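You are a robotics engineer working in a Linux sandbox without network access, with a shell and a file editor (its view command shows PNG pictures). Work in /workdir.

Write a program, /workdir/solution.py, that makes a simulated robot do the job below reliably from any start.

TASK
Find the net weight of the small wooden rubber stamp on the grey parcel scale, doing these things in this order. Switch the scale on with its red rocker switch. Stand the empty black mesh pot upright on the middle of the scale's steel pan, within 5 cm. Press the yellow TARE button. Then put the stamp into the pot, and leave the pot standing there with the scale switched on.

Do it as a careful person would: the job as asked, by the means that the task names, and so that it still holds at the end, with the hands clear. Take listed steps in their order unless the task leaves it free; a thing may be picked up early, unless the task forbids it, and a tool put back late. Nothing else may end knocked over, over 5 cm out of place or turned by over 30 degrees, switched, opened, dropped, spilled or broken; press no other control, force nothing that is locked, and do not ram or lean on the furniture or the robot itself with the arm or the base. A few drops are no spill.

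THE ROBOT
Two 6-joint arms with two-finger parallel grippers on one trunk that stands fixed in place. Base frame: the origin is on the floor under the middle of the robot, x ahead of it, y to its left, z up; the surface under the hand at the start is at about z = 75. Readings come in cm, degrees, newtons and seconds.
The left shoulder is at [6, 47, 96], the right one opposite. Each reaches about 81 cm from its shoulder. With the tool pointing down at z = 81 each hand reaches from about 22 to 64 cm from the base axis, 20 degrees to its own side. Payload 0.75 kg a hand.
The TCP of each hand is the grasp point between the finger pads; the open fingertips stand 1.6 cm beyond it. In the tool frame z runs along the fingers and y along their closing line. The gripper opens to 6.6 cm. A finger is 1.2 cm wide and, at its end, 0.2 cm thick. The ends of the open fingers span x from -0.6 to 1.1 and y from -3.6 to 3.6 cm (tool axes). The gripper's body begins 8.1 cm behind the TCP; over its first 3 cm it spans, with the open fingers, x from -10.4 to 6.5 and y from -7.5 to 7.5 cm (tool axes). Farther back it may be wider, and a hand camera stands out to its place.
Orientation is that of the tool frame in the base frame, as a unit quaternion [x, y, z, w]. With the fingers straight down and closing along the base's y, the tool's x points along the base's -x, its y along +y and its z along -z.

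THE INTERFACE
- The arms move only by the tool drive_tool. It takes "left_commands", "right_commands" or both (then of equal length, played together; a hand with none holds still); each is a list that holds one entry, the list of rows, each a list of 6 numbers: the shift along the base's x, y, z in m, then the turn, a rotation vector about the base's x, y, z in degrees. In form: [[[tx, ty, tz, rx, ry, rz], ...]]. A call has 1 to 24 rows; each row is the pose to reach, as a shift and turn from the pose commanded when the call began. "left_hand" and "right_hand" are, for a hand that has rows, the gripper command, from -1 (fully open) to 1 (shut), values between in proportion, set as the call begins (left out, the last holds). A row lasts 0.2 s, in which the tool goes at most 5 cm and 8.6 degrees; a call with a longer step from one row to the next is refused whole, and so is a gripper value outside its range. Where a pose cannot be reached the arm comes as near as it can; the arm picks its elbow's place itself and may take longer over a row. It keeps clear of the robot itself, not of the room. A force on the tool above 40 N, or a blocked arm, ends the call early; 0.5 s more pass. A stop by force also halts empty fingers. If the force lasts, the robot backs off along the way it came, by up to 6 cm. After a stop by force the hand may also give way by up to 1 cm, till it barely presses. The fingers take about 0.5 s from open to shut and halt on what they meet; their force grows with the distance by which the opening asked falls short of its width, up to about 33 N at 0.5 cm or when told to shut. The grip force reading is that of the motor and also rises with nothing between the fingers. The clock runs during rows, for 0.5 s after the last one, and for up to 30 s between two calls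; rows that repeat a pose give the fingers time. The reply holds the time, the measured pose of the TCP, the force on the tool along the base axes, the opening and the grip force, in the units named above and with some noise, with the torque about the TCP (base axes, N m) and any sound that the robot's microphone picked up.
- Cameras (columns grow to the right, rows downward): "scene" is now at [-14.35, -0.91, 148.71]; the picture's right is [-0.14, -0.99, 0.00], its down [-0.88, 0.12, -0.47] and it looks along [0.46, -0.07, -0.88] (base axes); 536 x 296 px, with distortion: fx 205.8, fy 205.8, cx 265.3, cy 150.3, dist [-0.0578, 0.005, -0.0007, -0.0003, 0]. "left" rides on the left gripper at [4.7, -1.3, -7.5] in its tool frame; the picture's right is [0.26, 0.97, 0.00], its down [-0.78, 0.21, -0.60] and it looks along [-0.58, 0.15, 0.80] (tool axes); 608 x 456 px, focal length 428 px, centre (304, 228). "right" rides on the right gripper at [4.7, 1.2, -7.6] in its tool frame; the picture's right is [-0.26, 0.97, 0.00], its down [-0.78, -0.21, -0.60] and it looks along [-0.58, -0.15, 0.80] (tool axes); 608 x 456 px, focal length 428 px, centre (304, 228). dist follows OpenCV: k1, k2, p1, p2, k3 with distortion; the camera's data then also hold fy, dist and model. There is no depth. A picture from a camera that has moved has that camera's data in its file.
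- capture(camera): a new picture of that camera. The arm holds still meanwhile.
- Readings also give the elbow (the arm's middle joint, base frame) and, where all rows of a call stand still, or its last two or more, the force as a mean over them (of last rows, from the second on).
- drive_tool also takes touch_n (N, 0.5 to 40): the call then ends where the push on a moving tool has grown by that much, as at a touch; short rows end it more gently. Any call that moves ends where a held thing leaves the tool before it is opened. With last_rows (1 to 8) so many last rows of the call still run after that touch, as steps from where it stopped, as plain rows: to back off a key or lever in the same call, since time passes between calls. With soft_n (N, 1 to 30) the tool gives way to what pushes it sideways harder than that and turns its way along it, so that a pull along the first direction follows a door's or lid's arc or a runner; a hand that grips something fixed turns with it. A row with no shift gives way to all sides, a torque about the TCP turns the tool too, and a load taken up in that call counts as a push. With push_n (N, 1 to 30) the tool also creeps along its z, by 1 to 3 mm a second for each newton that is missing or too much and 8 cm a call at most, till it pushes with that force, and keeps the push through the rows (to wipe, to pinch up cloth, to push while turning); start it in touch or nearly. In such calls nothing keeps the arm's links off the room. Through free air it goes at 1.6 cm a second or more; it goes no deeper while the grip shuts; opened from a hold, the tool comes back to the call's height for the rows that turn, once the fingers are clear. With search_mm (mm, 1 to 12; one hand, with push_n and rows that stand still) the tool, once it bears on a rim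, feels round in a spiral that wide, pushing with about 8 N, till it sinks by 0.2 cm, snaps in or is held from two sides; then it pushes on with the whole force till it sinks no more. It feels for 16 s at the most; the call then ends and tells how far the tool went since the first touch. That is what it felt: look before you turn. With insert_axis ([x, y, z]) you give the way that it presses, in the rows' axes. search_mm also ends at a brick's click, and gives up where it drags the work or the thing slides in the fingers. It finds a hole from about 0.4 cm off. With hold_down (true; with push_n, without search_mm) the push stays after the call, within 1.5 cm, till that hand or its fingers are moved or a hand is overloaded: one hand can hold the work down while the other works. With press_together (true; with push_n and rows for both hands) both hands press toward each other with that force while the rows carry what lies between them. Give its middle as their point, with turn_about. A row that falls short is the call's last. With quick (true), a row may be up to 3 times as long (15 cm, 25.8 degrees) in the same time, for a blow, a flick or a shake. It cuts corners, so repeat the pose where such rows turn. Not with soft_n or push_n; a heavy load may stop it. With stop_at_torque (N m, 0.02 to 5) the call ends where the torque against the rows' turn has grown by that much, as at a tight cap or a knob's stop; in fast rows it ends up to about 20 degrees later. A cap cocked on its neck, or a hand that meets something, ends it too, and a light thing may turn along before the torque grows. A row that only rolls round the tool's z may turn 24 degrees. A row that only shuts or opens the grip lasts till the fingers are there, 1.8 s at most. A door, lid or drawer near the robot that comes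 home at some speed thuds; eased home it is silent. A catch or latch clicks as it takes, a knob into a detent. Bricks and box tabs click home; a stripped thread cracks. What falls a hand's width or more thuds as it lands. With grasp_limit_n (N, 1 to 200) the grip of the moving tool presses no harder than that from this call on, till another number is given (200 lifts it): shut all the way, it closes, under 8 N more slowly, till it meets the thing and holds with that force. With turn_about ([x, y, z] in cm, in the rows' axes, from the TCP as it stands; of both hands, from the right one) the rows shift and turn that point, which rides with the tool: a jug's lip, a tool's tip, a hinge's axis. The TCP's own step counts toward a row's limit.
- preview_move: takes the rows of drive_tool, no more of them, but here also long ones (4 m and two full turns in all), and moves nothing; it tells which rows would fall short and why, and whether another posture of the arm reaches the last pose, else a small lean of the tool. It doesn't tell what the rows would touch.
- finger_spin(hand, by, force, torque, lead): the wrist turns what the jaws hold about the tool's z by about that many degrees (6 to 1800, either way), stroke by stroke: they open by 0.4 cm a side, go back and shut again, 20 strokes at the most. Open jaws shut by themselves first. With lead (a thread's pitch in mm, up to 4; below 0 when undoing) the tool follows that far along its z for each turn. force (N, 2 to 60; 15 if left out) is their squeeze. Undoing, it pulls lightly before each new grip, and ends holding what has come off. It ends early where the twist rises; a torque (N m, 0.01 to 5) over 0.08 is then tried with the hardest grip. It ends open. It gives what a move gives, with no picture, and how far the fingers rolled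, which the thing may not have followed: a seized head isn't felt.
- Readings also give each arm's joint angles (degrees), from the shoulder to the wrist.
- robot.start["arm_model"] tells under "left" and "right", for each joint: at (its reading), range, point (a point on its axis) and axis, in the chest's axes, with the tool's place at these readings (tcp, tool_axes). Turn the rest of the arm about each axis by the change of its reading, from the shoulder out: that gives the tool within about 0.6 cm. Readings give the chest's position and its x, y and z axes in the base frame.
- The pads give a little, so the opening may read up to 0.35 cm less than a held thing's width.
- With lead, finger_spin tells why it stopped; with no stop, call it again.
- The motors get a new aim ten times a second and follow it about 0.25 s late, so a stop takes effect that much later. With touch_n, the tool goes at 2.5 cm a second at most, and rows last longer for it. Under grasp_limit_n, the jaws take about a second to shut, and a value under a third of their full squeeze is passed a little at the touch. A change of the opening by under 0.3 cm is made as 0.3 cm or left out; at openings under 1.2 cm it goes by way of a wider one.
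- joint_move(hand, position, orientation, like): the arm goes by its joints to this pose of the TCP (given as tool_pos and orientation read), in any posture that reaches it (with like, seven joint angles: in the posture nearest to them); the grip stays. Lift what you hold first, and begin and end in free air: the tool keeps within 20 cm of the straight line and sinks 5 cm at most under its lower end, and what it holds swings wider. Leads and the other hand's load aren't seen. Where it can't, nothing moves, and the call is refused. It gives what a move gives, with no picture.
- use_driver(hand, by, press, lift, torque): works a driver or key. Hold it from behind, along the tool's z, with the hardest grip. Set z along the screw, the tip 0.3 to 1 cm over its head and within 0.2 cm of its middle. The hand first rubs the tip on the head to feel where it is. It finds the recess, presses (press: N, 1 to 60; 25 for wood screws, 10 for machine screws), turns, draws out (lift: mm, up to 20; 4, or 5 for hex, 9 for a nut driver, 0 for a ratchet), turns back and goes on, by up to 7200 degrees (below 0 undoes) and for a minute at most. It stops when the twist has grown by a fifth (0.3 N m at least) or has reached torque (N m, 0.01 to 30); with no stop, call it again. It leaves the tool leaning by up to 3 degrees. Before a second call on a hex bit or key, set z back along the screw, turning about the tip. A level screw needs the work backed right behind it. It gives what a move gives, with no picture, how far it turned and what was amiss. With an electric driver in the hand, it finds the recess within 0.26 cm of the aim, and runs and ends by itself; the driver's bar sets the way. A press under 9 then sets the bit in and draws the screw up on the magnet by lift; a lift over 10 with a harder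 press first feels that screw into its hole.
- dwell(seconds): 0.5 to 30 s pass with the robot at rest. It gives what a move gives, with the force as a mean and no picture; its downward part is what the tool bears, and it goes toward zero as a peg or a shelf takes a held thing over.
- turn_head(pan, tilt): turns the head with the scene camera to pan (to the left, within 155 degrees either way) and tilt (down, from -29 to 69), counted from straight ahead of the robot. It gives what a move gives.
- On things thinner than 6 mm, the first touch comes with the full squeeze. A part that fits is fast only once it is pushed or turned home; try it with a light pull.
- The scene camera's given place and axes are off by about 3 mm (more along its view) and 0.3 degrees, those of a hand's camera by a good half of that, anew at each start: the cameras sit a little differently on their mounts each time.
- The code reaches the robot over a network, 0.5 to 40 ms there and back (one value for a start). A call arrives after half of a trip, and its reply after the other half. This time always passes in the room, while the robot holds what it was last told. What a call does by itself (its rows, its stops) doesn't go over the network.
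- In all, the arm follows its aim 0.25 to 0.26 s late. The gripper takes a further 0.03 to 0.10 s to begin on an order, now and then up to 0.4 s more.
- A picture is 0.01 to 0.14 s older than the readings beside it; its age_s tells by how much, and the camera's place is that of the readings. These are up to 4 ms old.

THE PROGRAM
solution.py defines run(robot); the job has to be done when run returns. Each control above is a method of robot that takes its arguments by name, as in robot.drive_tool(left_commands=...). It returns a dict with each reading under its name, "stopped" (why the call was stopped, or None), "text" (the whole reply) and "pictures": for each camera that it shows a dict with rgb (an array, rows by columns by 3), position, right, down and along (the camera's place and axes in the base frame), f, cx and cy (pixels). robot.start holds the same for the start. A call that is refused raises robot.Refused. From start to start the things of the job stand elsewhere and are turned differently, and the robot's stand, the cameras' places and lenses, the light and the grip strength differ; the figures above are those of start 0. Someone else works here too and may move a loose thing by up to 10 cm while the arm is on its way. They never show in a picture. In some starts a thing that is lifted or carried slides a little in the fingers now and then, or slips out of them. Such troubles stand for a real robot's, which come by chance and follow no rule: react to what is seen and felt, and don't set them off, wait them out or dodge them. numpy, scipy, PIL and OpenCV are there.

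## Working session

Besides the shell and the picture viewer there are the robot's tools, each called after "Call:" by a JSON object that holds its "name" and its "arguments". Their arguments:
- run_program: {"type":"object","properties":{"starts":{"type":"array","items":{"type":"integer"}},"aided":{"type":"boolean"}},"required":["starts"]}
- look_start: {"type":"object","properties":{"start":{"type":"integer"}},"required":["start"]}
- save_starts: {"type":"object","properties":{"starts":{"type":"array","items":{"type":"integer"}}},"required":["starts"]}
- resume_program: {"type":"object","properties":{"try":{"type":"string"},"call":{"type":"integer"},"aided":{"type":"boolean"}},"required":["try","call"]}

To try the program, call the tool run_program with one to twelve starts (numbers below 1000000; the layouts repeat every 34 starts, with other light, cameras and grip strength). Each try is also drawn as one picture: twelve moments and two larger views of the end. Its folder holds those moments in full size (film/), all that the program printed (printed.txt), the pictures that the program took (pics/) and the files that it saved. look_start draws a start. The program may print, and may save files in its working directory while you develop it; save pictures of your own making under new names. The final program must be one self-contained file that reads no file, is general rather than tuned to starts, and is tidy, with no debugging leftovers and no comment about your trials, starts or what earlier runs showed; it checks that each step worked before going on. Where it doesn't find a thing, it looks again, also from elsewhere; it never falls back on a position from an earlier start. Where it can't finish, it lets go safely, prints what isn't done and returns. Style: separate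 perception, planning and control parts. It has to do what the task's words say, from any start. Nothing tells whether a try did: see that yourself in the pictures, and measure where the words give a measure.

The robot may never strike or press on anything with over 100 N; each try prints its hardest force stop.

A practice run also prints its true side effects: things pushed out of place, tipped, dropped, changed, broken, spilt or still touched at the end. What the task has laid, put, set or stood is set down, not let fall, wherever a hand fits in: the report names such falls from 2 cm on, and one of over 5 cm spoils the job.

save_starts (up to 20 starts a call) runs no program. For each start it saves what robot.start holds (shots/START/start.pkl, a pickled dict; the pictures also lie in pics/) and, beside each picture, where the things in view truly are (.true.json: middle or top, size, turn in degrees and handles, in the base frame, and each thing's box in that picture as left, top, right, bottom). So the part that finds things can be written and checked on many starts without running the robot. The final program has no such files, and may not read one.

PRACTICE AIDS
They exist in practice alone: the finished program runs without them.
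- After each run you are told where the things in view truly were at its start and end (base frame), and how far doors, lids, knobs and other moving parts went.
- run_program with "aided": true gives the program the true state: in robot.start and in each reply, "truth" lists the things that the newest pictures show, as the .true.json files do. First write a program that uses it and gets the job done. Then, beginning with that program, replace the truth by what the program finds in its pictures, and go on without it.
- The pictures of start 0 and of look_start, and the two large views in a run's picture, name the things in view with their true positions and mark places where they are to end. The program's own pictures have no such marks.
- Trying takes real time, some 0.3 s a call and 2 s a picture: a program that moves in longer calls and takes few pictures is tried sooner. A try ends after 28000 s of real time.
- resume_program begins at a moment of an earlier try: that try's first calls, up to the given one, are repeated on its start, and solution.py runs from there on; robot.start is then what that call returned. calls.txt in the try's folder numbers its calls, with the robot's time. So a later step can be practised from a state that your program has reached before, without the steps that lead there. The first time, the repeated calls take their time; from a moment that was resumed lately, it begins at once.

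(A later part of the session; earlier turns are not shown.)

```bash
cd /workdir && cat src/f_job.py
```

```text
HEAD_LOOKS = ((0, 50), (20, 54), (-20, 54))
HAND_LOOKS = box((50, 33), (-25, 25, 0, -48, 48), (0,))
SURE, LIKELY = 0.78, 0.6  # scores of a fit
MOST_TILT = 13.0  # of a resting thing, as a hand sees it


class Scout:
    """Looks for the things, with the head and with the hands, and keeps the world up to date."""

    def __init__(self, body):
        self.body = body
        self.world = World()
        self.first_places = {}
        self.misses = {}  # per thing, where a hand has looked for it in vain

    def locate(self, *things):
        self.body.park()
        view = self.body.scene(*HEAD_LOOKS[0])
        for thing in things:
            last = self.world.pop(thing, None)
            self.world[thing] = self._search(thing, view, last)
            self.first_places.setdefault(thing, thing.underside(self.world[thing]))

    def _search(self, thing, view, last):
        """Look with the head; what it leaves in doubt, or shows lying, is looked at with a hand."""
        leads = []
        for look in HEAD_LOOKS:
            view = view if look == HEAD_LOOKS[0] else self.body.scene(*look)
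            for fit in self._scene_fits(thing, view, last):
                missed = np.linalg.norm(fit.pose.p - self.misses.get(thing, np.inf)) < 2.0
                if fit.score > SURE and not missed and not is_lying(fit.pose):
                    return fit.pose
                leads.append(fit)
        points = []
        for fit in sorted(leads, key=lambda fit: -fit.score):
            if fit.score > LIKELY and all(np.linalg.norm(fit.pose.p - point) > 8.0 for point in points):
                points.append(thing.underside(fit.pose))
        for point in [*points[:3], *HAND_LOOKS]:
            pose = self._search_from_above(thing, self.world.ground(point))
            if pose is not None:
                self.misses.pop(thing, None)
                return pose
        raise Setback(f"the {thing.name} can't be found")

    def _scene_fits(self, thing, view, last):
        """Fits of a thing in a scene picture: standing near its last place, standing anywhere, lying anywhere."""
        if thing is SCALE:
            pose = find_scale(view, np.array([48.0, 0.0, BENCH_HEIGHT + PAN_HEIGHT]), 26)
            yield from [Fit(pose, {}, {}, 1.0)] if pose else []
            return
        near = [(self.world.ground(last.p), 3)] if last else []
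        wide = [(self.world[SCALE].p, 22)] + [(np.array([45.0, y, BENCH_HEIGHT]), 26) for y in (-25, 25)]
        for areas, lying in ((near, False), (wide, False), (wide, True)):
            fits = [fit for middle, radius in areas
                    for fit in find_far(view, thing.shape, thing.postures(middle, lying), radius)]
            yield from sorted((fit for fit in fits if self.world.bears(thing, fit.pose)), key=lambda fit: -fit.score)

    def _search_from_above(self, thing, point):
        hand, _ = self.aim_camera(point, 33.0)
        view = hand.view()
        fit = find_at_rest(view, thing, point, 15.0)
        if fit.score > 0.7 and np.linalg.norm(thing.levelling(fit.pose)) < MOST_TILT:
            return hand.straighten(view, thing, fit.pose)
        return None

    def aim_camera(self, point, distance, avoid=()):
        """Bring a hand's camera over a point; return the hand and its line of sight."""
        near = {side: hand.tool for side, hand in self.body.hands.items()}
        side, tool, sight = plan_look(self.body.arms, self.world, point, near, distance, avoid)
        hand = self.body.take_turn(side)
        hand.travel(tool, 1.0)
        return hand, sight

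    def look_at(self, hand, thing, guess, radius):
        """A hand's view of a thing near a guess, the fit in that view, and where the thing is for this hand."""
        view = hand.view()
        for part in hand.load.thing.shape if hand.load else ():
            view.block((hand.tool @ hand.load.held)(part.corners), 6)
        fit = find_close(view, thing.shape, guess, radius)
        if fit.score < (0.4 if hand.load else LIKELY) or np.linalg.norm(thing.levelling(fit.pose)) > MOST_TILT:
            self.misses[thing] = self.world[thing].p
            raise Setback(f"the {thing.name} isn't where it was seen")
        return view, fit, hand.straighten(view, thing, fit.pose)

    def close_in(self, hand, thing, contact):
        """Come down over a thing, looking on the way; return where it is for this hand.

        contact gives the tool's pose at the thing for a pose of the thing."""
        def over(pose):
            return [hover(thing, pose, contact(pose), height) for height in thing.looks]

        hand.travel(over(self.world[thing])[0], 0.8)
        pose = self.look_at(hand, thing, self.world[thing], 3.5)[2]
        for _ in range(4):
            high, low = over(pose)
            if np.linalg.norm(flat(low.p - hand.tool.p)) > 2.5:
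                hand.move(high, 0.8)
            else:
                hand.move(low, 0.25)
            pose = self.look_at(hand, thing, pose, 2.0)[2]
            if np.linalg.norm(over(pose)[1].p - hand.tool.p) < 0.8:
                return pose
        raise Setback(f"the hand doesn't settle over the {thing.name}")

    def check_load(self, hand):
        """See whether and how a hand still holds its thing."""
        load = hand.load
        if hand.opening < load.thing.widths[0]:
            raise Setback(f"the {load.thing.name} has slipped out of the fingers")
        fit = find_held(hand.view(), load.thing.shape, hand.tool, load.held)
        if fit:
            load.held = hand.tool.inverse @ fit.pose

    def read_scale(self):
        """What the display shows, as read_digits tells it; where glare hides it, it is seen from elsewhere."""
        sights, texts = [], []
        for _ in range(4):
            hand, sight = self.aim_camera(self.world[SCALE](DISPLAY.mean(0)), 22.0, sights)
            sights.append(sight)
            view, fit, _ = self.look_at(hand, SCALE, self.world[SCALE], 3.5)
            text = read_display(view, fit.pose)
            if text or text == "" and text in texts:
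                return text
            texts.append(text)
        return None

    def stamp_is_in_pot(self):
        for _ in range(2):
            pot = self.world[POT]
            hand, _ = self.aim_camera(pot((0, 0, POT_HEIGHT)), 20.0)
            view, fit, _ = self.look_at(hand, POT, pot, 3.5)
            share = wood_in_pot(view, fit.pose)
            if share is not None:
                return share > 0.04
        raise Setback("the pot's floor can't be seen")


class Handler:
    """Presses, picks up and sets down."""

    def __init__(self, body, scout):
        self.body, self.scout, self.world = body, scout, scout.world

    def press(self, spot):
        """Press a spot of the scale's panel with the shut fingers; tell whether it clicked."""
        side, axes = plan_press(self.body.arms, self.world, self.world[SCALE](spot))
        hand = self.body.take_turn(side)
        point = self.scout.close_in(hand, SCALE, lambda scale: pressing_pose(scale(spot), axes))(spot)
        contact = pressing_pose(point, axes)
        hand.grip(0)
        hand.move(contact.shifted(UP * 1.0), 0.12, 1.0, point)
        clicked = hand.push(2.5)
        hand.move(contact.shifted(UP * 6.0), 1.5)
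        hand.grip(FULL_OPENING)
        return clicked

    def pick_up(self, hand, thing, grip, cramped=False):
        """Grip a thing and lift it to carrying height; where it is cramped, the fingers come down narrowed."""
        pose = self.scout.close_in(hand, thing, grip)
        if cramped:
            hand.grip(NARROW_OPENING)
        hand.move(grip(pose).shifted(-2.5 * is_lying(pose) * grip(pose).R[:, 2]), 0.15, 1.5)
        with suppress(Setback):
            pose = self.scout.look_at(hand, thing, pose, 1.0)[2]
        hand.move(grip(pose), 0.15, 1.5)
        held, place = hand.tool.inverse @ pose, thing.underside(pose)
        hand.grip(0)
        if not thing.widths[0] < hand.opening < thing.widths[1]:
            raise Setback(f"the fingers have missed the {thing.name}")
        hand.load = Load(thing, held, place, is_lying(pose))
        hand.move(hand.tool.shifted(UP * (self.world[SCALE].p[2] + CARRY_HEIGHT - place[2])), 1.0, 2.0)
        self.scout.check_load(hand)

    def holding_pose(self, hand, point):
        return plan_hold(hand.arm, self.world, hand.load, point, hand.reading)

    def hold_at(self, hand, point, within):
        """Carry the load till its underside is at a point."""
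        hand.move(self.holding_pose(hand, point), within, 2.0, point)
        self.scout.check_load(hand)

    def set_down(self, hand, point):
        self.hold_at(hand, point + CARRY_HEIGHT * UP, 0.5)
        self.hold_at(hand, point + 1.5 * UP, 0.25)
        if not hand.feel_down(4.0):
            raise Setback(f"nothing bears the {hand.load.thing.name}")
        self.let_go(hand, 3.6)

    def lower_into_pot(self, hand):
        """Bring the stamp over the pot, lower it to the pot's floor and let it go."""
        pot, load = self.world[POT], hand.load
        over_rim = UP * (POT_HEIGHT + 1.0)
        inward = unit(flat(hand.arm.shoulder - pot.p))
        entry = self.holding_pose(hand, pot.p + over_rim)
        hand.move(entry.shifted(10.5 * inward + CARRY_HEIGHT * UP - over_rim), 1.0, 2.0)
        hand.move(entry.shifted(10.5 * inward + 0.7 * UP), 1.0, 2.0)
        for back in (4.0, 0.0, 0.0):
            self.hold_at(hand, pot.p + over_rim + back * (inward + 0.2 * UP), 0.15 + 0.2 * back)
            pot = self.scout.look_at(hand, POT, pot, 2.5)[2]
        entry = self.holding_pose(hand, pot.p + over_rim)
        hand.move(entry.shifted(UP * -3.0), 0.15, 0.7, pot.p + over_rim - 3 * UP)
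        pot = self.scout.look_at(hand, POT, pot, 1.0)[2]
        self.scout.check_load(hand)
        low, gap = plan_lowering(hand.arm, pot, entry, load.held, hand.opening)
        hand.move(low.shifted(UP * 1.5), 0.2, 0.8)
        hand.feel_down(hand.tool.p[2] - low.p[2] + gap + 1.0)
        if hand.tool.p[2] > low.p[2] + 1.2:
            raise Setback("the stamp doesn't go down into the pot")
        self.let_go(hand, 0.6, entry)

    def let_go(self, hand, by, way_out=None):
        """Open the fingers by so much, draw back to a pose or upward, and open them fully there."""
        hand.grip(hand.opening + by)
        hand.load = None
        if way_out:
            hand.move(way_out, 1.5, 1.0)
        else:
            hand.rise(hand.tool.p[2] + 6.0)
        hand.grip(FULL_OPENING)

    def take_home(self, hand):
        """Lift a hand's load clear of everything, turn it as it is to rest, and set it down on its home."""
        load = hand.load
        past_pot = load.thing is STAMP and self.world.is_over_pan(hand.tool.p)
        height = self.world[SCALE].p[2] + CARRY_HEIGHT + (POT_HEIGHT if past_pot else 3.0)
        hand.rise(height + np.linalg.norm(load.held.p))
        low = load.home + 1.5 * UP
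        hand.move(self.holding_pose(hand, low).shifted(UP * (height - low[2])), 1.0, 2.0)
        self.set_down(hand, load.home)

    def stand_up(self, hand, thing, point):
        """Stand a lying thing on a point; if it lies the wrong way for the hand to do that, only turn it."""
        cost, grip = plan_righting(hand.arm, self.world, thing, self.world[thing])
        awkward = cost > 4.0
        if awkward and thing is POT:
            self.drag_pot(hand)
            return
        if awkward:
            cost, grip = plan_relaying(hand.arm, self.world)
        if cost >= NO_ROOM:
            raise Setback(f"the fingers have no room at the {thing.name}")
        self.pick_up(hand, thing, grip, cramped=True)
        hand.load.home, hand.load.lying = point, awkward
        self.take_home(hand)

    def drag_pot(self, hand):
        grip, shift, angle = plan_dragging(hand.arm, self.world)
        pot = self.scout.close_in(hand, POT, grip)
        hand.move(grip(pot).shifted(UP), 0.15, 1.5)
        if not hand.feel_down(2.5):
            raise Setback("the fingers have missed the pot")
        hand.drag(shift, angle)
        self.let_go(hand, FULL_OPENING)

    def free_hands(self):
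        """Set down what a setback has left in a hand, and draw back with open fingers."""
        for hand in self.body.hands.values():
            if hand.load and hand.opening > hand.load.thing.widths[0]:
                try:
                    self.take_home(hand)
                except Setback:
                    hand.feel_down(hand.tool.p[2] - BENCH_HEIGHT)
                    self.let_go(hand, 0.6)
            hand.load = None
            if hand.opening < FULL_OPENING - 0.3:
                hand.grip(max(hand.opening, 3.2))
                hand.rise(BENCH_HEIGHT + TRAVEL_HEIGHT)
                hand.grip(FULL_OPENING)


# How far from the middle of the pan the pot may be seen. The task allows 5, and putting the stamp in may shift it.
WELL_CENTRED, CENTRED = 3.5, 4.4
MOST_ATTEMPTS = 18


class Job:
    """The task's steps in their order, each checked before the next."""

    def __init__(self, robot):
        self.body = Body(robot)
        self.scout = Scout(self.body)
        self.handler = Handler(self.body, self.scout)
        self.world = self.scout.world
        self.switched_on = self.tared = self.stamp_lifted = self.stamp_in_pot = False
        self.weight = None
        self.rocker_spots = cycle(ROCKER_ON)
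        self.placings = 0
        self.drift = {side: np.zeros(3) for side in self.body.hands}  # how far from its aim it has stood the pot

    @property
    def pot_stands(self):
        return self.world.pot_offset < (CENTRED if self.tared or self.placings > 2 else WELL_CENTRED)

    def open_steps(self):
        steps = ((self.switched_on, self.switch_on, "switching the scale on"),
                 (self.pot_stands, self.stand_pot, "standing the pot on the middle of the pan"),
                 (self.tared, self.tare, "pressing TARE"),
                 (self.stamp_in_pot, self.put_stamp, "putting the stamp into the pot"))
        return [(step, name) for done, step, name in steps if not done]

    def switch_on(self):
        clicked = self.handler.press(next(self.rocker_spots))
        text = self.scout.read_scale()
        if text == "" or text is None and not clicked:
            raise Setback("the display stays dark")
        self.switched_on = True

    def stand_pot(self):
        world, body = self.world, self.body
        self.tared = self.stamp_in_pot = False
        if STAMP not in self.scout.first_places:
            self.scout.locate(STAMP)
        hand = body.take_turn(body.nearest_side(world[POT].p))
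        spot = plan_spot(body.arms, world[SCALE], hand.side, body.nearest_side(self.scout.first_places[STAMP]))
        if is_lying(world[POT]):
            self.handler.stand_up(hand, POT, spot)
            return
        grips = [partial(wall_grip, wall=wall) for wall in (-1, 1)]
        grip = plan_transfer(hand.arm, world, POT, grips, spot + CARRY_HEIGHT * UP)
        self.handler.pick_up(hand, POT, grip, cramped=self.stamp_lifted)
        self.handler.set_down(hand, spot - self.drift[hand.side])
        self.placings += 1
        self.scout.locate(SCALE, POT)
        if np.linalg.norm(world[POT].p - spot) < 4.0:
            self.drift[hand.side] += flat(world[POT].p - spot)
        if not self.pot_stands:
            raise Setback("the pot stands too far from the middle of the pan")

    def tare(self):
        """Press TARE, unless an earlier tare has to hold because the stamp already weighs on the pan."""
        if not self.stamp_lifted or self.scout.read_scale() in ("0", ""):
            clicked = self.handler.press(TARE)
            text = self.scout.read_scale()
            self.switched_on = text != ""
            if text != "0" and not (text is None and clicked):
                raise Setback("the display doesn't show 0")
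        self.tared = True

    def put_stamp(self):
        world, body, scout = self.world, self.body, self.scout
        if not (self.stamp_lifted and scout.stamp_is_in_pot()):
            scout.locate(STAMP)
            hand = body.take_turn(body.nearest_side(world[STAMP].p))
            if is_lying(world[STAMP]):
                vacated = scout.first_places[STAMP], scout.first_places[POT]
                self.handler.stand_up(hand, STAMP, min(vacated, key=lambda p: np.linalg.norm(p - hand.arm.shoulder)))
                return
            grip = plan_transfer(hand.arm, world, STAMP, [knob_grip], world[POT].p + UP * (POT_HEIGHT + 1.0))
            self.handler.pick_up(hand, STAMP, grip)
            self.stamp_lifted = True
            self.handler.lower_into_pot(hand)
            if not scout.stamp_is_in_pot():
                raise Setback("the stamp isn't in the pot")
        self.stamp_in_pot = True
        self.weight = scout.read_scale()

    def attempt_next_step(self):
        """Clear the hands, see how things stand and try the first open step; tell whether the job is done."""
        self.handler.free_hands()
        self.scout.locate(SCALE, POT)
        for step, _ in self.open_steps():
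            step()
            return False
        return True

    def withdraw(self):
        self.handler.free_hands()
        self.body.park()
        return True

    def run(self):
        persist(self.attempt_next_step, MOST_ATTEMPTS)
        persist(self.withdraw, 3)
        for _, name in self.open_steps():
            print(f"Not done: {name}.")
        if self.weight:
            print(f"The stamp's net weight is {self.weight} g.")


def persist(action, attempts):
    """Repeat an action, through setbacks, till it tells that it is done."""
    for _ in range(attempts):
        try:
            if action():
                return
        except Setback as setback:
            print(f"Setback: {setback}.")


def run(robot):
    Job(robot).run()
```

```bash
cd /workdir && cat src/a_head.py src/b_shapes.py src/e_hand.py
```

```text
"""Weigh a rubber stamp in a tared pot on a parcel scale.

Lengths are in cm and angles in degrees unless a name says otherwise. The file has four parts:
the shapes of the things, perception, planning and control.
"""
from contextlib import suppress
from dataclasses import dataclass
from functools import partial
from itertools import cycle, product

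import cv2
import numpy as np
from scipy.spatial.transform import Rotation

UP = np.array([0.0, 0.0, 1.0])


def turn(vector):
    """The rotation matrix of a rotation vector in degrees."""
    return Rotation.from_rotvec(np.asarray(vector, float), degrees=True).as_matrix()


def turn_vector(matrix):
    return Rotation.from_matrix(matrix).as_rotvec(degrees=True)


def unit(vector):
    return vector / (np.linalg.norm(vector, axis=-1, keepdims=True) + 1e-12)


def flat(vector):
    return np.asarray(vector, float) * (1.0, 1.0, 0.0)


def heading(vector):
    return np.degrees(np.arctan2(vector[1], vector[0]))


def angle_between(a, b):
    return np.degrees(np.arccos(np.clip(unit(a) @ unit(b), -1.0, 1.0)))


def turn_onto(a, b):
    """The shortest turn, as a rotation vector, that takes one direction to another."""
    return unit(np.cross(a, b)) * angle_between(a, b)


def wrapped(angle):
    return (angle + 180.0) % 360.0 - 180.0


@dataclass(frozen=True)
class Pose:
    """A frame: its origin and its axes (the columns of R) in the frame above it."""
    p: np.ndarray
    R: np.ndarray

    def __call__(self, points):
        return np.asarray(points, float) @ self.R.T + self.p

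    def __matmul__(self, other):
        return Pose(self(other.p), self.R @ other.R)

    @property
    def inverse(self):
        return Pose(-self.p @ self.R, self.R.T)

    @property
    def lean(self):
        return angle_between(self.R[:, 2], UP)

    def step_to(self, other):
        """The shift and the turn, as six numbers, that take this pose to another."""
        return np.concatenate([other.p - self.p, turn_vector(other.R @ self.R.T)])

    def shifted(self, shift):
        return Pose(self.p + shift, self.R)

    def turned(self, vector, about=None):
        about = self.p if about is None else about
        R = turn(vector)
        return Pose(about + R @ (self.p - about), R @ self.R)


# ---------------------------------------------------------------------------------------------
# Shapes: each thing is a few convex parts in its own frame
# ---------------------------------------------------------------------------------------------

# Mixes of red, green, blue and colourfulness in which a part is brighter than what lies around it.
CHANNELS = {
    "light": (0.33, 0.34, 0.33, 0.0),
    "black": (-0.2, -0.2, -0.2, -0.7),
    "dark": (0.0, -0.5, -0.5, 0.0),
    "steel": (0.8, 0.0, 0.2, 0.0),
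    "red": (1.0, -0.5, -0.5, 0.0),
    "yellow": (0.5, 0.5, -1.0, 0.0),
    "wood": (0.7, 0.0, -0.7, 0.0),
}


@dataclass(frozen=True)
class Part:
    name: str
    corners: np.ndarray
    channel: str = None  # None: the part only hides others
    weight: float = 1.0
    solid: bool = True


@dataclass(frozen=True, eq=False)
class Thing:
    name: str
    shape: tuple
    bounds: np.ndarray
    yaws: range  # the turns about the vertical in which it looks different
    looks: tuple  # the heights over its contact from which a hand looks at it
    widths: tuple = None  # the least and the greatest opening of fingers that hold it

    @property
    def middle(self):
        return self.bounds.mean(0)

    def rest(self, lying):
        """The thing standing or lying on level ground, with its middle over the origin."""
        axes = turn((90.0 * lying, 0, 0))
        return Pose(-flat(axes @ self.middle) - UP * (self.bounds @ axes[2]).min(), axes)

    def postures(self, point, lying=False):
        """The thing in its different turns, at rest on a point."""
        yaws = range(0, 360, 12) if lying else self.yaws
        return [Pose(point, turn(UP * yaw)) @ self.rest(lying) for yaw in yaws]

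    def underside(self, pose):
        """The point on which the thing rests in a pose."""
        return pose(self.rest(is_lying(pose)).inverse.p)

    def levelling(self, pose):
        """The turn that brings the thing from a tilted pose to rest."""
        return turn_onto(pose.R @ self.rest(is_lying(pose)).R[2], UP)


def is_lying(pose):
    return pose.lean > 45


def focus(shape):
    """The middle of a shape's main parts."""
    return np.mean([part.corners.mean(0) for part in shape if part.weight == 1.0] or [np.zeros(3)], axis=0)


def box(xs, ys, zs):
    return np.array(list(product(xs, ys, zs)), float)


def lathe(*profile, sides=36):
    """The corners of a round body, from its (radius, height) profile."""
    angles = np.arange(sides) * 2 * np.pi / sides
    return np.array([(r * np.cos(a), r * np.sin(a), z) for r, z in profile for a in angles])


def finger(side, opening):
    """A finger's wedge in the tool frame."""
    tip = box((-0.12, 0.87), (0.0, 0.18), (1.6,))
    root = box((-2.05, 1.97), (0.52, 2.59), (-3.9,))
    return (np.vstack([tip, root]) + (0.0, opening / 2, 0.0)) * (1.0, side, 1.0)


def finger_root(side, opening):
    return (box((-2.8, 2.7), (0.5, 5.0), (-4.0, -6.2)) + (0.0, opening / 2, 0.0)) * (1.0, side, 1.0)


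def finger_edges(opening):
    """Points along the edges of both fingers' wedges."""
    wedges = [finger(side, opening) for side in (-1, 1)]
    return np.vstack([np.linspace(wedge[:4], wedge[4:], 23).reshape(-1, 3) for wedge in wedges])


FINGERTIP = np.array([0.3, 0.0, 1.6])
FULL_OPENING, NARROW_OPENING = 6.6, 3.8

# The scale: the origin is the middle of the pan's top, the control panel lies toward -y.
PAN_HEIGHT = 5.8
ROCKER = np.array([12.7, -16.35, -0.85])
ROCKER_ON = ROCKER + box((0.95, 0.7, 1.15), (0.0,), (0.15,))  # spots on its ON half, to be tried in turn
TARE = np.array([6.25, -16.35, -1.0])
DISPLAY = box((-7.47, 2.55), (-17.97, -14.74), (-1.46,))
PAN = Part("pan", box((-18.8, 18.8), (-13.3, 13.3), (0.0,)), "steel", 0.3)
PANEL = (Part("rocker", ROCKER + box((-1.38, 1.38), (-0.78, 0.78), (0.0, -0.35)), "red"),
         Part("tare", TARE + box((-1.4, 1.4), (-1.0, 1.0), (0.0, -0.15)), "yellow"),
         Part("display", DISPLAY, "light"))
SCALE = Thing("scale", (PAN, *PANEL), box((-19, 19), (-19.6, 13.4), (-PAN_HEIGHT, 0)), range(0, 360, 10), (10.0, 4.5))

# The display's bold type: each glyph is one stroke, in half millimetres from the top left of its cell.
DIGIT_WIDTH = 31.6
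GLYPHS = {
    "0": "16,7 10,10 7,16 6,24 7,33 10,39 16,41 22,39 25,33 25,24 25,16 22,10 16,7",
    "1": "7,14 17,8 17,41 7,41 27,41",
    "2": "6,15 9,9 16,7 22,9 25,15 21,22 10,32 6,41 26,41",
    "3": "6,14 9,9 16,7 22,9 24,15 21,21 14,24 22,26 26,33 23,39 16,41 9,39 6,34",
    "4": "22,41 22,8 20,8 4,33 28,33",
    "5": "25,8 9,8 7,24 12,22 18,21 24,24 26,31 23,39 16,41 9,39 6,35",
    "6": "24,12 21,8 16,7 10,10 6,18 6,27 8,37 16,41 23,39 25,31 23,24 17,21 10,24 7,29",
    "7": "6,8 25,8 18,21 14,31 13,41",
    "8": "16,23 9,21 7,15 9,9 16,7 22,9 24,15 22,21 16,23 8,26 6,33 9,39 16,41 23,39 26,33 23,26 16,23",
    "9": "7,36 10,40 15,41 22,38 25,30 26,21 23,11 16,7 8,10 6,18 8,25 14,28 21,25 25,20",
    "-": "17,32 27,32",
    "g": "26,33 22,39 15,40 9,37 6,29 9,20 15,17 22,19 27,25 27,17 27,46 24,51 17,53 11,52 9,49",
}

# The pot and the stamp: the origin is the middle of the foot.
POT_HEIGHT, POT_RADIUS, POT_INSIDE, POT_FLOOR = 9.8, 4.0, 3.75, 0.4
RIM = Part("rim", lathe((POT_RADIUS, POT_HEIGHT), (POT_RADIUS, 9.3)), "black", solid=False)
FOOT = Part("foot", lathe((3.88, 0.0), (3.88, 1.05)), "dark", 0.7)
POT = Thing("pot", (RIM, FOOT), box((-4, 4), (-4, 4), (0, POT_HEIGHT)), range(1), (11.0, 5.0), (0.1, 1.2))

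KNOB_HEIGHT = 6.2
BLOCK = Part("block", box((-2.9, 2.9), (-1.25, 1.25), (0.4, 1.9)), "wood")
NECK = Part("neck", lathe((0.8, 1.9), (0.6, 4.25), sides=12))
KNOB = Part("knob", lathe((0.63, 4.25), (1.3, KNOB_HEIGHT), (1.16, 7.1), (0.55, 7.45), sides=24), "dark")
STAMP = Thing("stamp", (BLOCK, NECK, KNOB), box((-3, 3), (-1.4, 1.4), (0, 7.5)), range(0, 180, 18), (11.0, 4.0),
              (0.9, 3.2))


# ---------------------------------------------------------------------------------------------
# Control
# ---------------------------------------------------------------------------------------------

MOST_PUSH = 36.0  # N
BEARING_FORCE = 16.0  # N; more upward force than the joints' friction accounts for
JOINT_PLAY = np.array([0.18, 0.85, 0.32, 0.1, 0.25, 0.15])  # how far each joint's friction holds it behind its aim


class Setback(Exception):
    """An attempt at a step has failed; the step may be tried again."""


class Body:
    """The robot, its latest readings and its scene camera."""

    def __init__(self, robot):
        self.robot = robot
        self.readings = robot.start
        self.chest = Pose(np.array(robot.start["chest position"]), np.array(robot.start["chest axes"]).T)
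        self.sounds = []
        self.hands = {side: Hand(self, side) for side in ("left", "right")}
        self.arms = {side: hand.arm for side, hand in self.hands.items()}

    def call(self, control, **arguments):
        try:
            self.readings = getattr(self.robot, control)(**arguments)
        except self.robot.Refused as refusal:
            raise Setback(f"the robot refused a move ({refusal})")
        self.sounds += [line for line in self.readings["text"].splitlines() if line.startswith("heard")]
        return self.readings

    def heard(self, sound):
        return any(sound in line for line in self.sounds)

    def picture(self, camera):
        return self.robot.capture(camera=camera)["pictures"][camera]

    def nearest_side(self, point):
        return min(self.arms, key=lambda side: np.linalg.norm(point - self.arms[side].shoulder))

    def take_turn(self, side):
        """The hand of that side, with the other one out of its way."""
        self.hands["left" if side == "right" else "right"].park()
        return self.hands[side]

    def park(self):
        for hand in sorted(self.hands.values(), key=lambda hand: hand.tool.p[2]):
            hand.park()

    def scene(self, pan, tilt):
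        """A new view of the scene camera, with the grippers left out."""
        if not np.allclose(self.readings["head pan, tilt"], (pan, tilt), atol=1.0):
            self.call("turn_head", pan=pan, tilt=tilt)
        view = View(self.picture("scene"))
        for hand in self.hands.values():
            view.block(hand.tool(box((-10, 6.5), (-7.5, 7.5), (-8, -13))), 1)
            for side in (-1, 1):
                view.block(hand.tool(np.vstack([finger(side, hand.opening), finger_root(side, hand.opening)])), 2)
        return view


class Hand:
    """One arm with its gripper and camera.

    The joints' readings miss some degrees of sag. Each look at a thing whose upright is known updates
    a correction for that, and all poses given to or by this class are the corrected ones."""

    def __init__(self, body, side):
        self.body, self.side = body, side
        self.arm = Kinematics(body.robot.start["arm_model"][side], body.chest)
        picture = body.robot.start["pictures"][side]
        self.stated_mount = self.reading.inverse @ camera_pose(picture)
        self.mount = find_mount(picture, self.stated_mount, self.opening)
        self.correction = np.eye(3)
        self.play = np.zeros(6)
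        self.command = self.reading  # the sum of all commands; only its changes are used
        self.load = None

    def _read(self, name):
        return np.array(self.body.readings[f"{self.side}_{name}"])

    @property
    def reading(self):
        return Pose(self._read("tool_pos"), Rotation.from_quat(self._read("orientation")).as_matrix())

    @property
    def tool(self):
        return Pose(self.reading.p, self.correction @ self.reading.R)

    @property
    def opening(self):
        return float(self._read("opening"))

    @property
    def force(self):
        return self._read("wrist_force")

    def view(self):
        picture = self.body.picture(self.side)
        reading = camera_pose(picture) @ self.stated_mount.inverse
        tool = Pose(reading.p, self.correction @ reading.R)
        view = View(picture, tool @ self.mount, tool.p)
        for side in (-1, 1):
            view.block(tool(finger(side, self.opening)), 6)
            view.block(tool(finger_root(side, self.opening)), 10)
        return view

    def straighten(self, view, thing, seen):
        """Take the tilt of a resting thing, as seen, for the hand's own; return the thing's pose."""
        if thing is STAMP and is_lying(seen):  # too small to lie level on an uneven bench
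            return seen
        fix = thing.levelling(seen)
        self.correction = turn(fix) @ self.correction
        return seen.turned(fix, view.pivot)

    def _drive(self, rows, **options):
        """Drive through poses, each given as its shift and turn from the last command."""
        self.command = self.command.turned(rows[-1][3:]).shifted(rows[-1][:3])
        rows = [[float(value) for value in row * (0.01, 0.01, 0.01, 1, 1, 1)] for row in np.array(rows)]
        return self.body.call("drive_tool", **{f"{self.side}_commands": [rows]}, **options)

    def _follow(self, path, rest=2):
        """Drive along poses as they should read, each joint led by the play that its friction asks for."""
        joints, play = self.arm.joints(path[0]), self.play
        offset = self.arm.joints(self.reading) - joints
        aims = [self.arm.pose(joints + play)]
        for pose in path[1:]:
            change = wrapped(self.arm.joints(pose) - joints)
            joints = joints + change
            play = np.clip(play + 12 * JOINT_PLAY * change, -JOINT_PLAY, JOINT_PLAY)
            start, aim = aims[-1], self.arm.pose(joints + play)
            shift, rotation = aim.p - start.p, turn_vector(aim.R @ start.R.T)
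            count = int(max(np.linalg.norm(shift) / 4.5, np.linalg.norm(rotation) / 8.3)) + 1
            aims += [start.turned(rotation * k / count).shifted(shift * k / count) for k in range(1, count + 1)]
        aims += [aims[-1]] * rest
        for first in range(0, len(aims) - 1, 24):
            reply = self._drive([aims[first].step_to(aim) for aim in aims[first + 1:first + 25]])
            if reply["stopped"]:
                self.play = np.zeros(6)
                return reply["stopped"]
            if "out of reach" in reply["text"]:
                break
        self.play = np.clip(play + wrapped(joints + offset - self.arm.joints(self.reading)), -JOINT_PLAY, JOINT_PLAY)
        return None

    def _target(self, goal, pivot=None):
        target = Pose(goal.p, self.correction.T @ goal.R)
        return self.arm.leaned_into_reach(target, goal.p if pivot is None else pivot)

    def move(self, goal, within=0.5, step=2.5, pivot=None):
        """Go to a pose, and correct till the tool is within that distance of it."""
        target = self._target(goal, pivot)
        stops = 0
        for _ in range(7):
            miss = np.linalg.norm((target.p - self.reading.p) * (1.0, 1.0, 0.6))
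            if miss < within and np.linalg.norm(turn_vector(target.R @ self.reading.R.T)) < 0.6 + 3 * within:
                return
            stopped = self._follow(self.arm.path(self.reading, target, step), 4 if within < 0.3 else 2)
            if stopped and self.load and self.opening < self.load.thing.widths[0]:
                raise Setback(f"the {self.load.thing.name} has slipped out of the fingers")
            if stopped:
                stops += 1
                if stops > (2 if self.arm.stretch(self.reading) > EASY_STRETCH else 0):
                    raise Setback(f"a force has stopped the {self.side} arm")
            elif self.force[2] > BEARING_FORCE and self.reading.p[2] > target.p[2] + 0.2:
                raise Setback(f"the {self.side} hand has come down on something")
        if np.linalg.norm(target.p - self.reading.p) > within + 0.8:
            raise Setback(f"the {self.side} arm can't get to its place")

    def _over(self, pose, height, stretch=FULL_STRETCH):
        """A pose raised to that height, and drawn in to that stretch of the arm."""
        raised = self.arm.raised(Pose(pose.p, self.correction.T @ pose.R), height, stretch)
        return Pose(raised.p, pose.R)

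    def rise(self, height):
        if self.tool.p[2] < height - 1.0:
            self.move(self._over(self.tool, height), 1.5)

    def travel(self, goal, within=0.5):
        """Go to a pose by way of a height that is clear of all things, the arm well bent on the way."""
        height = BENCH_HEIGHT + TRAVEL_HEIGHT
        if np.linalg.norm(flat(goal.p - self.tool.p)) > 4 or np.linalg.norm(turn_vector(goal.R @ self.tool.R.T)) > 20:
            self.rise(height)
            for pose, stretch in ((self.tool, EASY_STRETCH), (goal, EASY_STRETCH), (goal, FULL_STRETCH)):
                self.move(self._over(pose, height, stretch), 2.0, 3.5)
        self.move(goal, within)

    def park(self):
        """Stand clear of the things and of the scene camera's view."""
        place = self.arm.shoulder + (23.0, -0.06 * self.arm.shoulder[1], 9.0)
        if np.linalg.norm(place - self.tool.p) > 4:
            self.rise(BENCH_HEIGHT + TRAVEL_HEIGHT)
            roll = np.clip(self.arm.joints(self.reading)[5], -150, 150)
            self.move(Pose(place, tool_axes(self.arm.bearing(place), 0, roll)), 3.0, 3.5)
        self.correction = np.eye(3)

    def grip(self, opening):
        """Open the fingers that wide; 0 shuts them."""
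        command = float(np.clip(1 - 2 * opening / FULL_OPENING, -1, 1))
        self._drive([[0.0] * 6] * 3, **{f"{self.side}_hand": command})

    def _sink(self, depth):
        """Step down by at most that depth, steering the tool along the vertical; yield each step's descent.

        Left to themselves, the soft joints would let the tool slide sideways as the force on it grows."""
        start = self.reading
        stopped = self._follow([start, start.shifted(-0.25 * UP)])
        for _ in range(int(4 * depth) + 30):
            height = self.reading.p[2]
            if stopped or height < start.p[2] - depth:
                return
            step = 0.6 * self.reading.step_to(start)
            step[2] = -0.25
            stopped = self._drive([step] * 3)["stopped"]
            yield height - self.reading.p[2]

    def feel_down(self, depth):
        """Step down by at most that depth; tell whether something has come to bear the tool or its load."""
        lag, friction = 0.0, 7.0
        for sunk in self._sink(depth):
            lag = max(0.0, lag + 0.22 - sunk)
            if sunk > 0.18:
                friction = max(friction, self.force[2])
            if lag > 0.9 or self.force[2] > friction + 4.0:
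                return True
        return bool(self.body.readings["stopped"])

    def drag(self, shift, angle):
        """Shift the tool and then turn it about the vertical, keeping up its push on what it bears on."""
        for step in np.concatenate([shift, 0 * UP]), np.concatenate([0 * UP, angle * UP]):
            if self._drive([step * share for share in np.linspace(0, 1, 24)])["stopped"]:
                return

    def push(self, depth):
        """Push straight down, by at most that depth, and come back the same way; tell whether something clicked."""
        command, play = self.command, self.play
        self.body.sounds.clear()
        for _ in self._sink(depth):
            if self.body.heard("click") or np.linalg.norm(self.force) > MOST_PUSH:
                break
        if not self.body.readings["stopped"]:
            way_back = self.command.step_to(command)
            self._drive([way_back * min(k / 5, 1.0) for k in range(1, 8)])
            self.play = play
        return self.body.heard("click")
```

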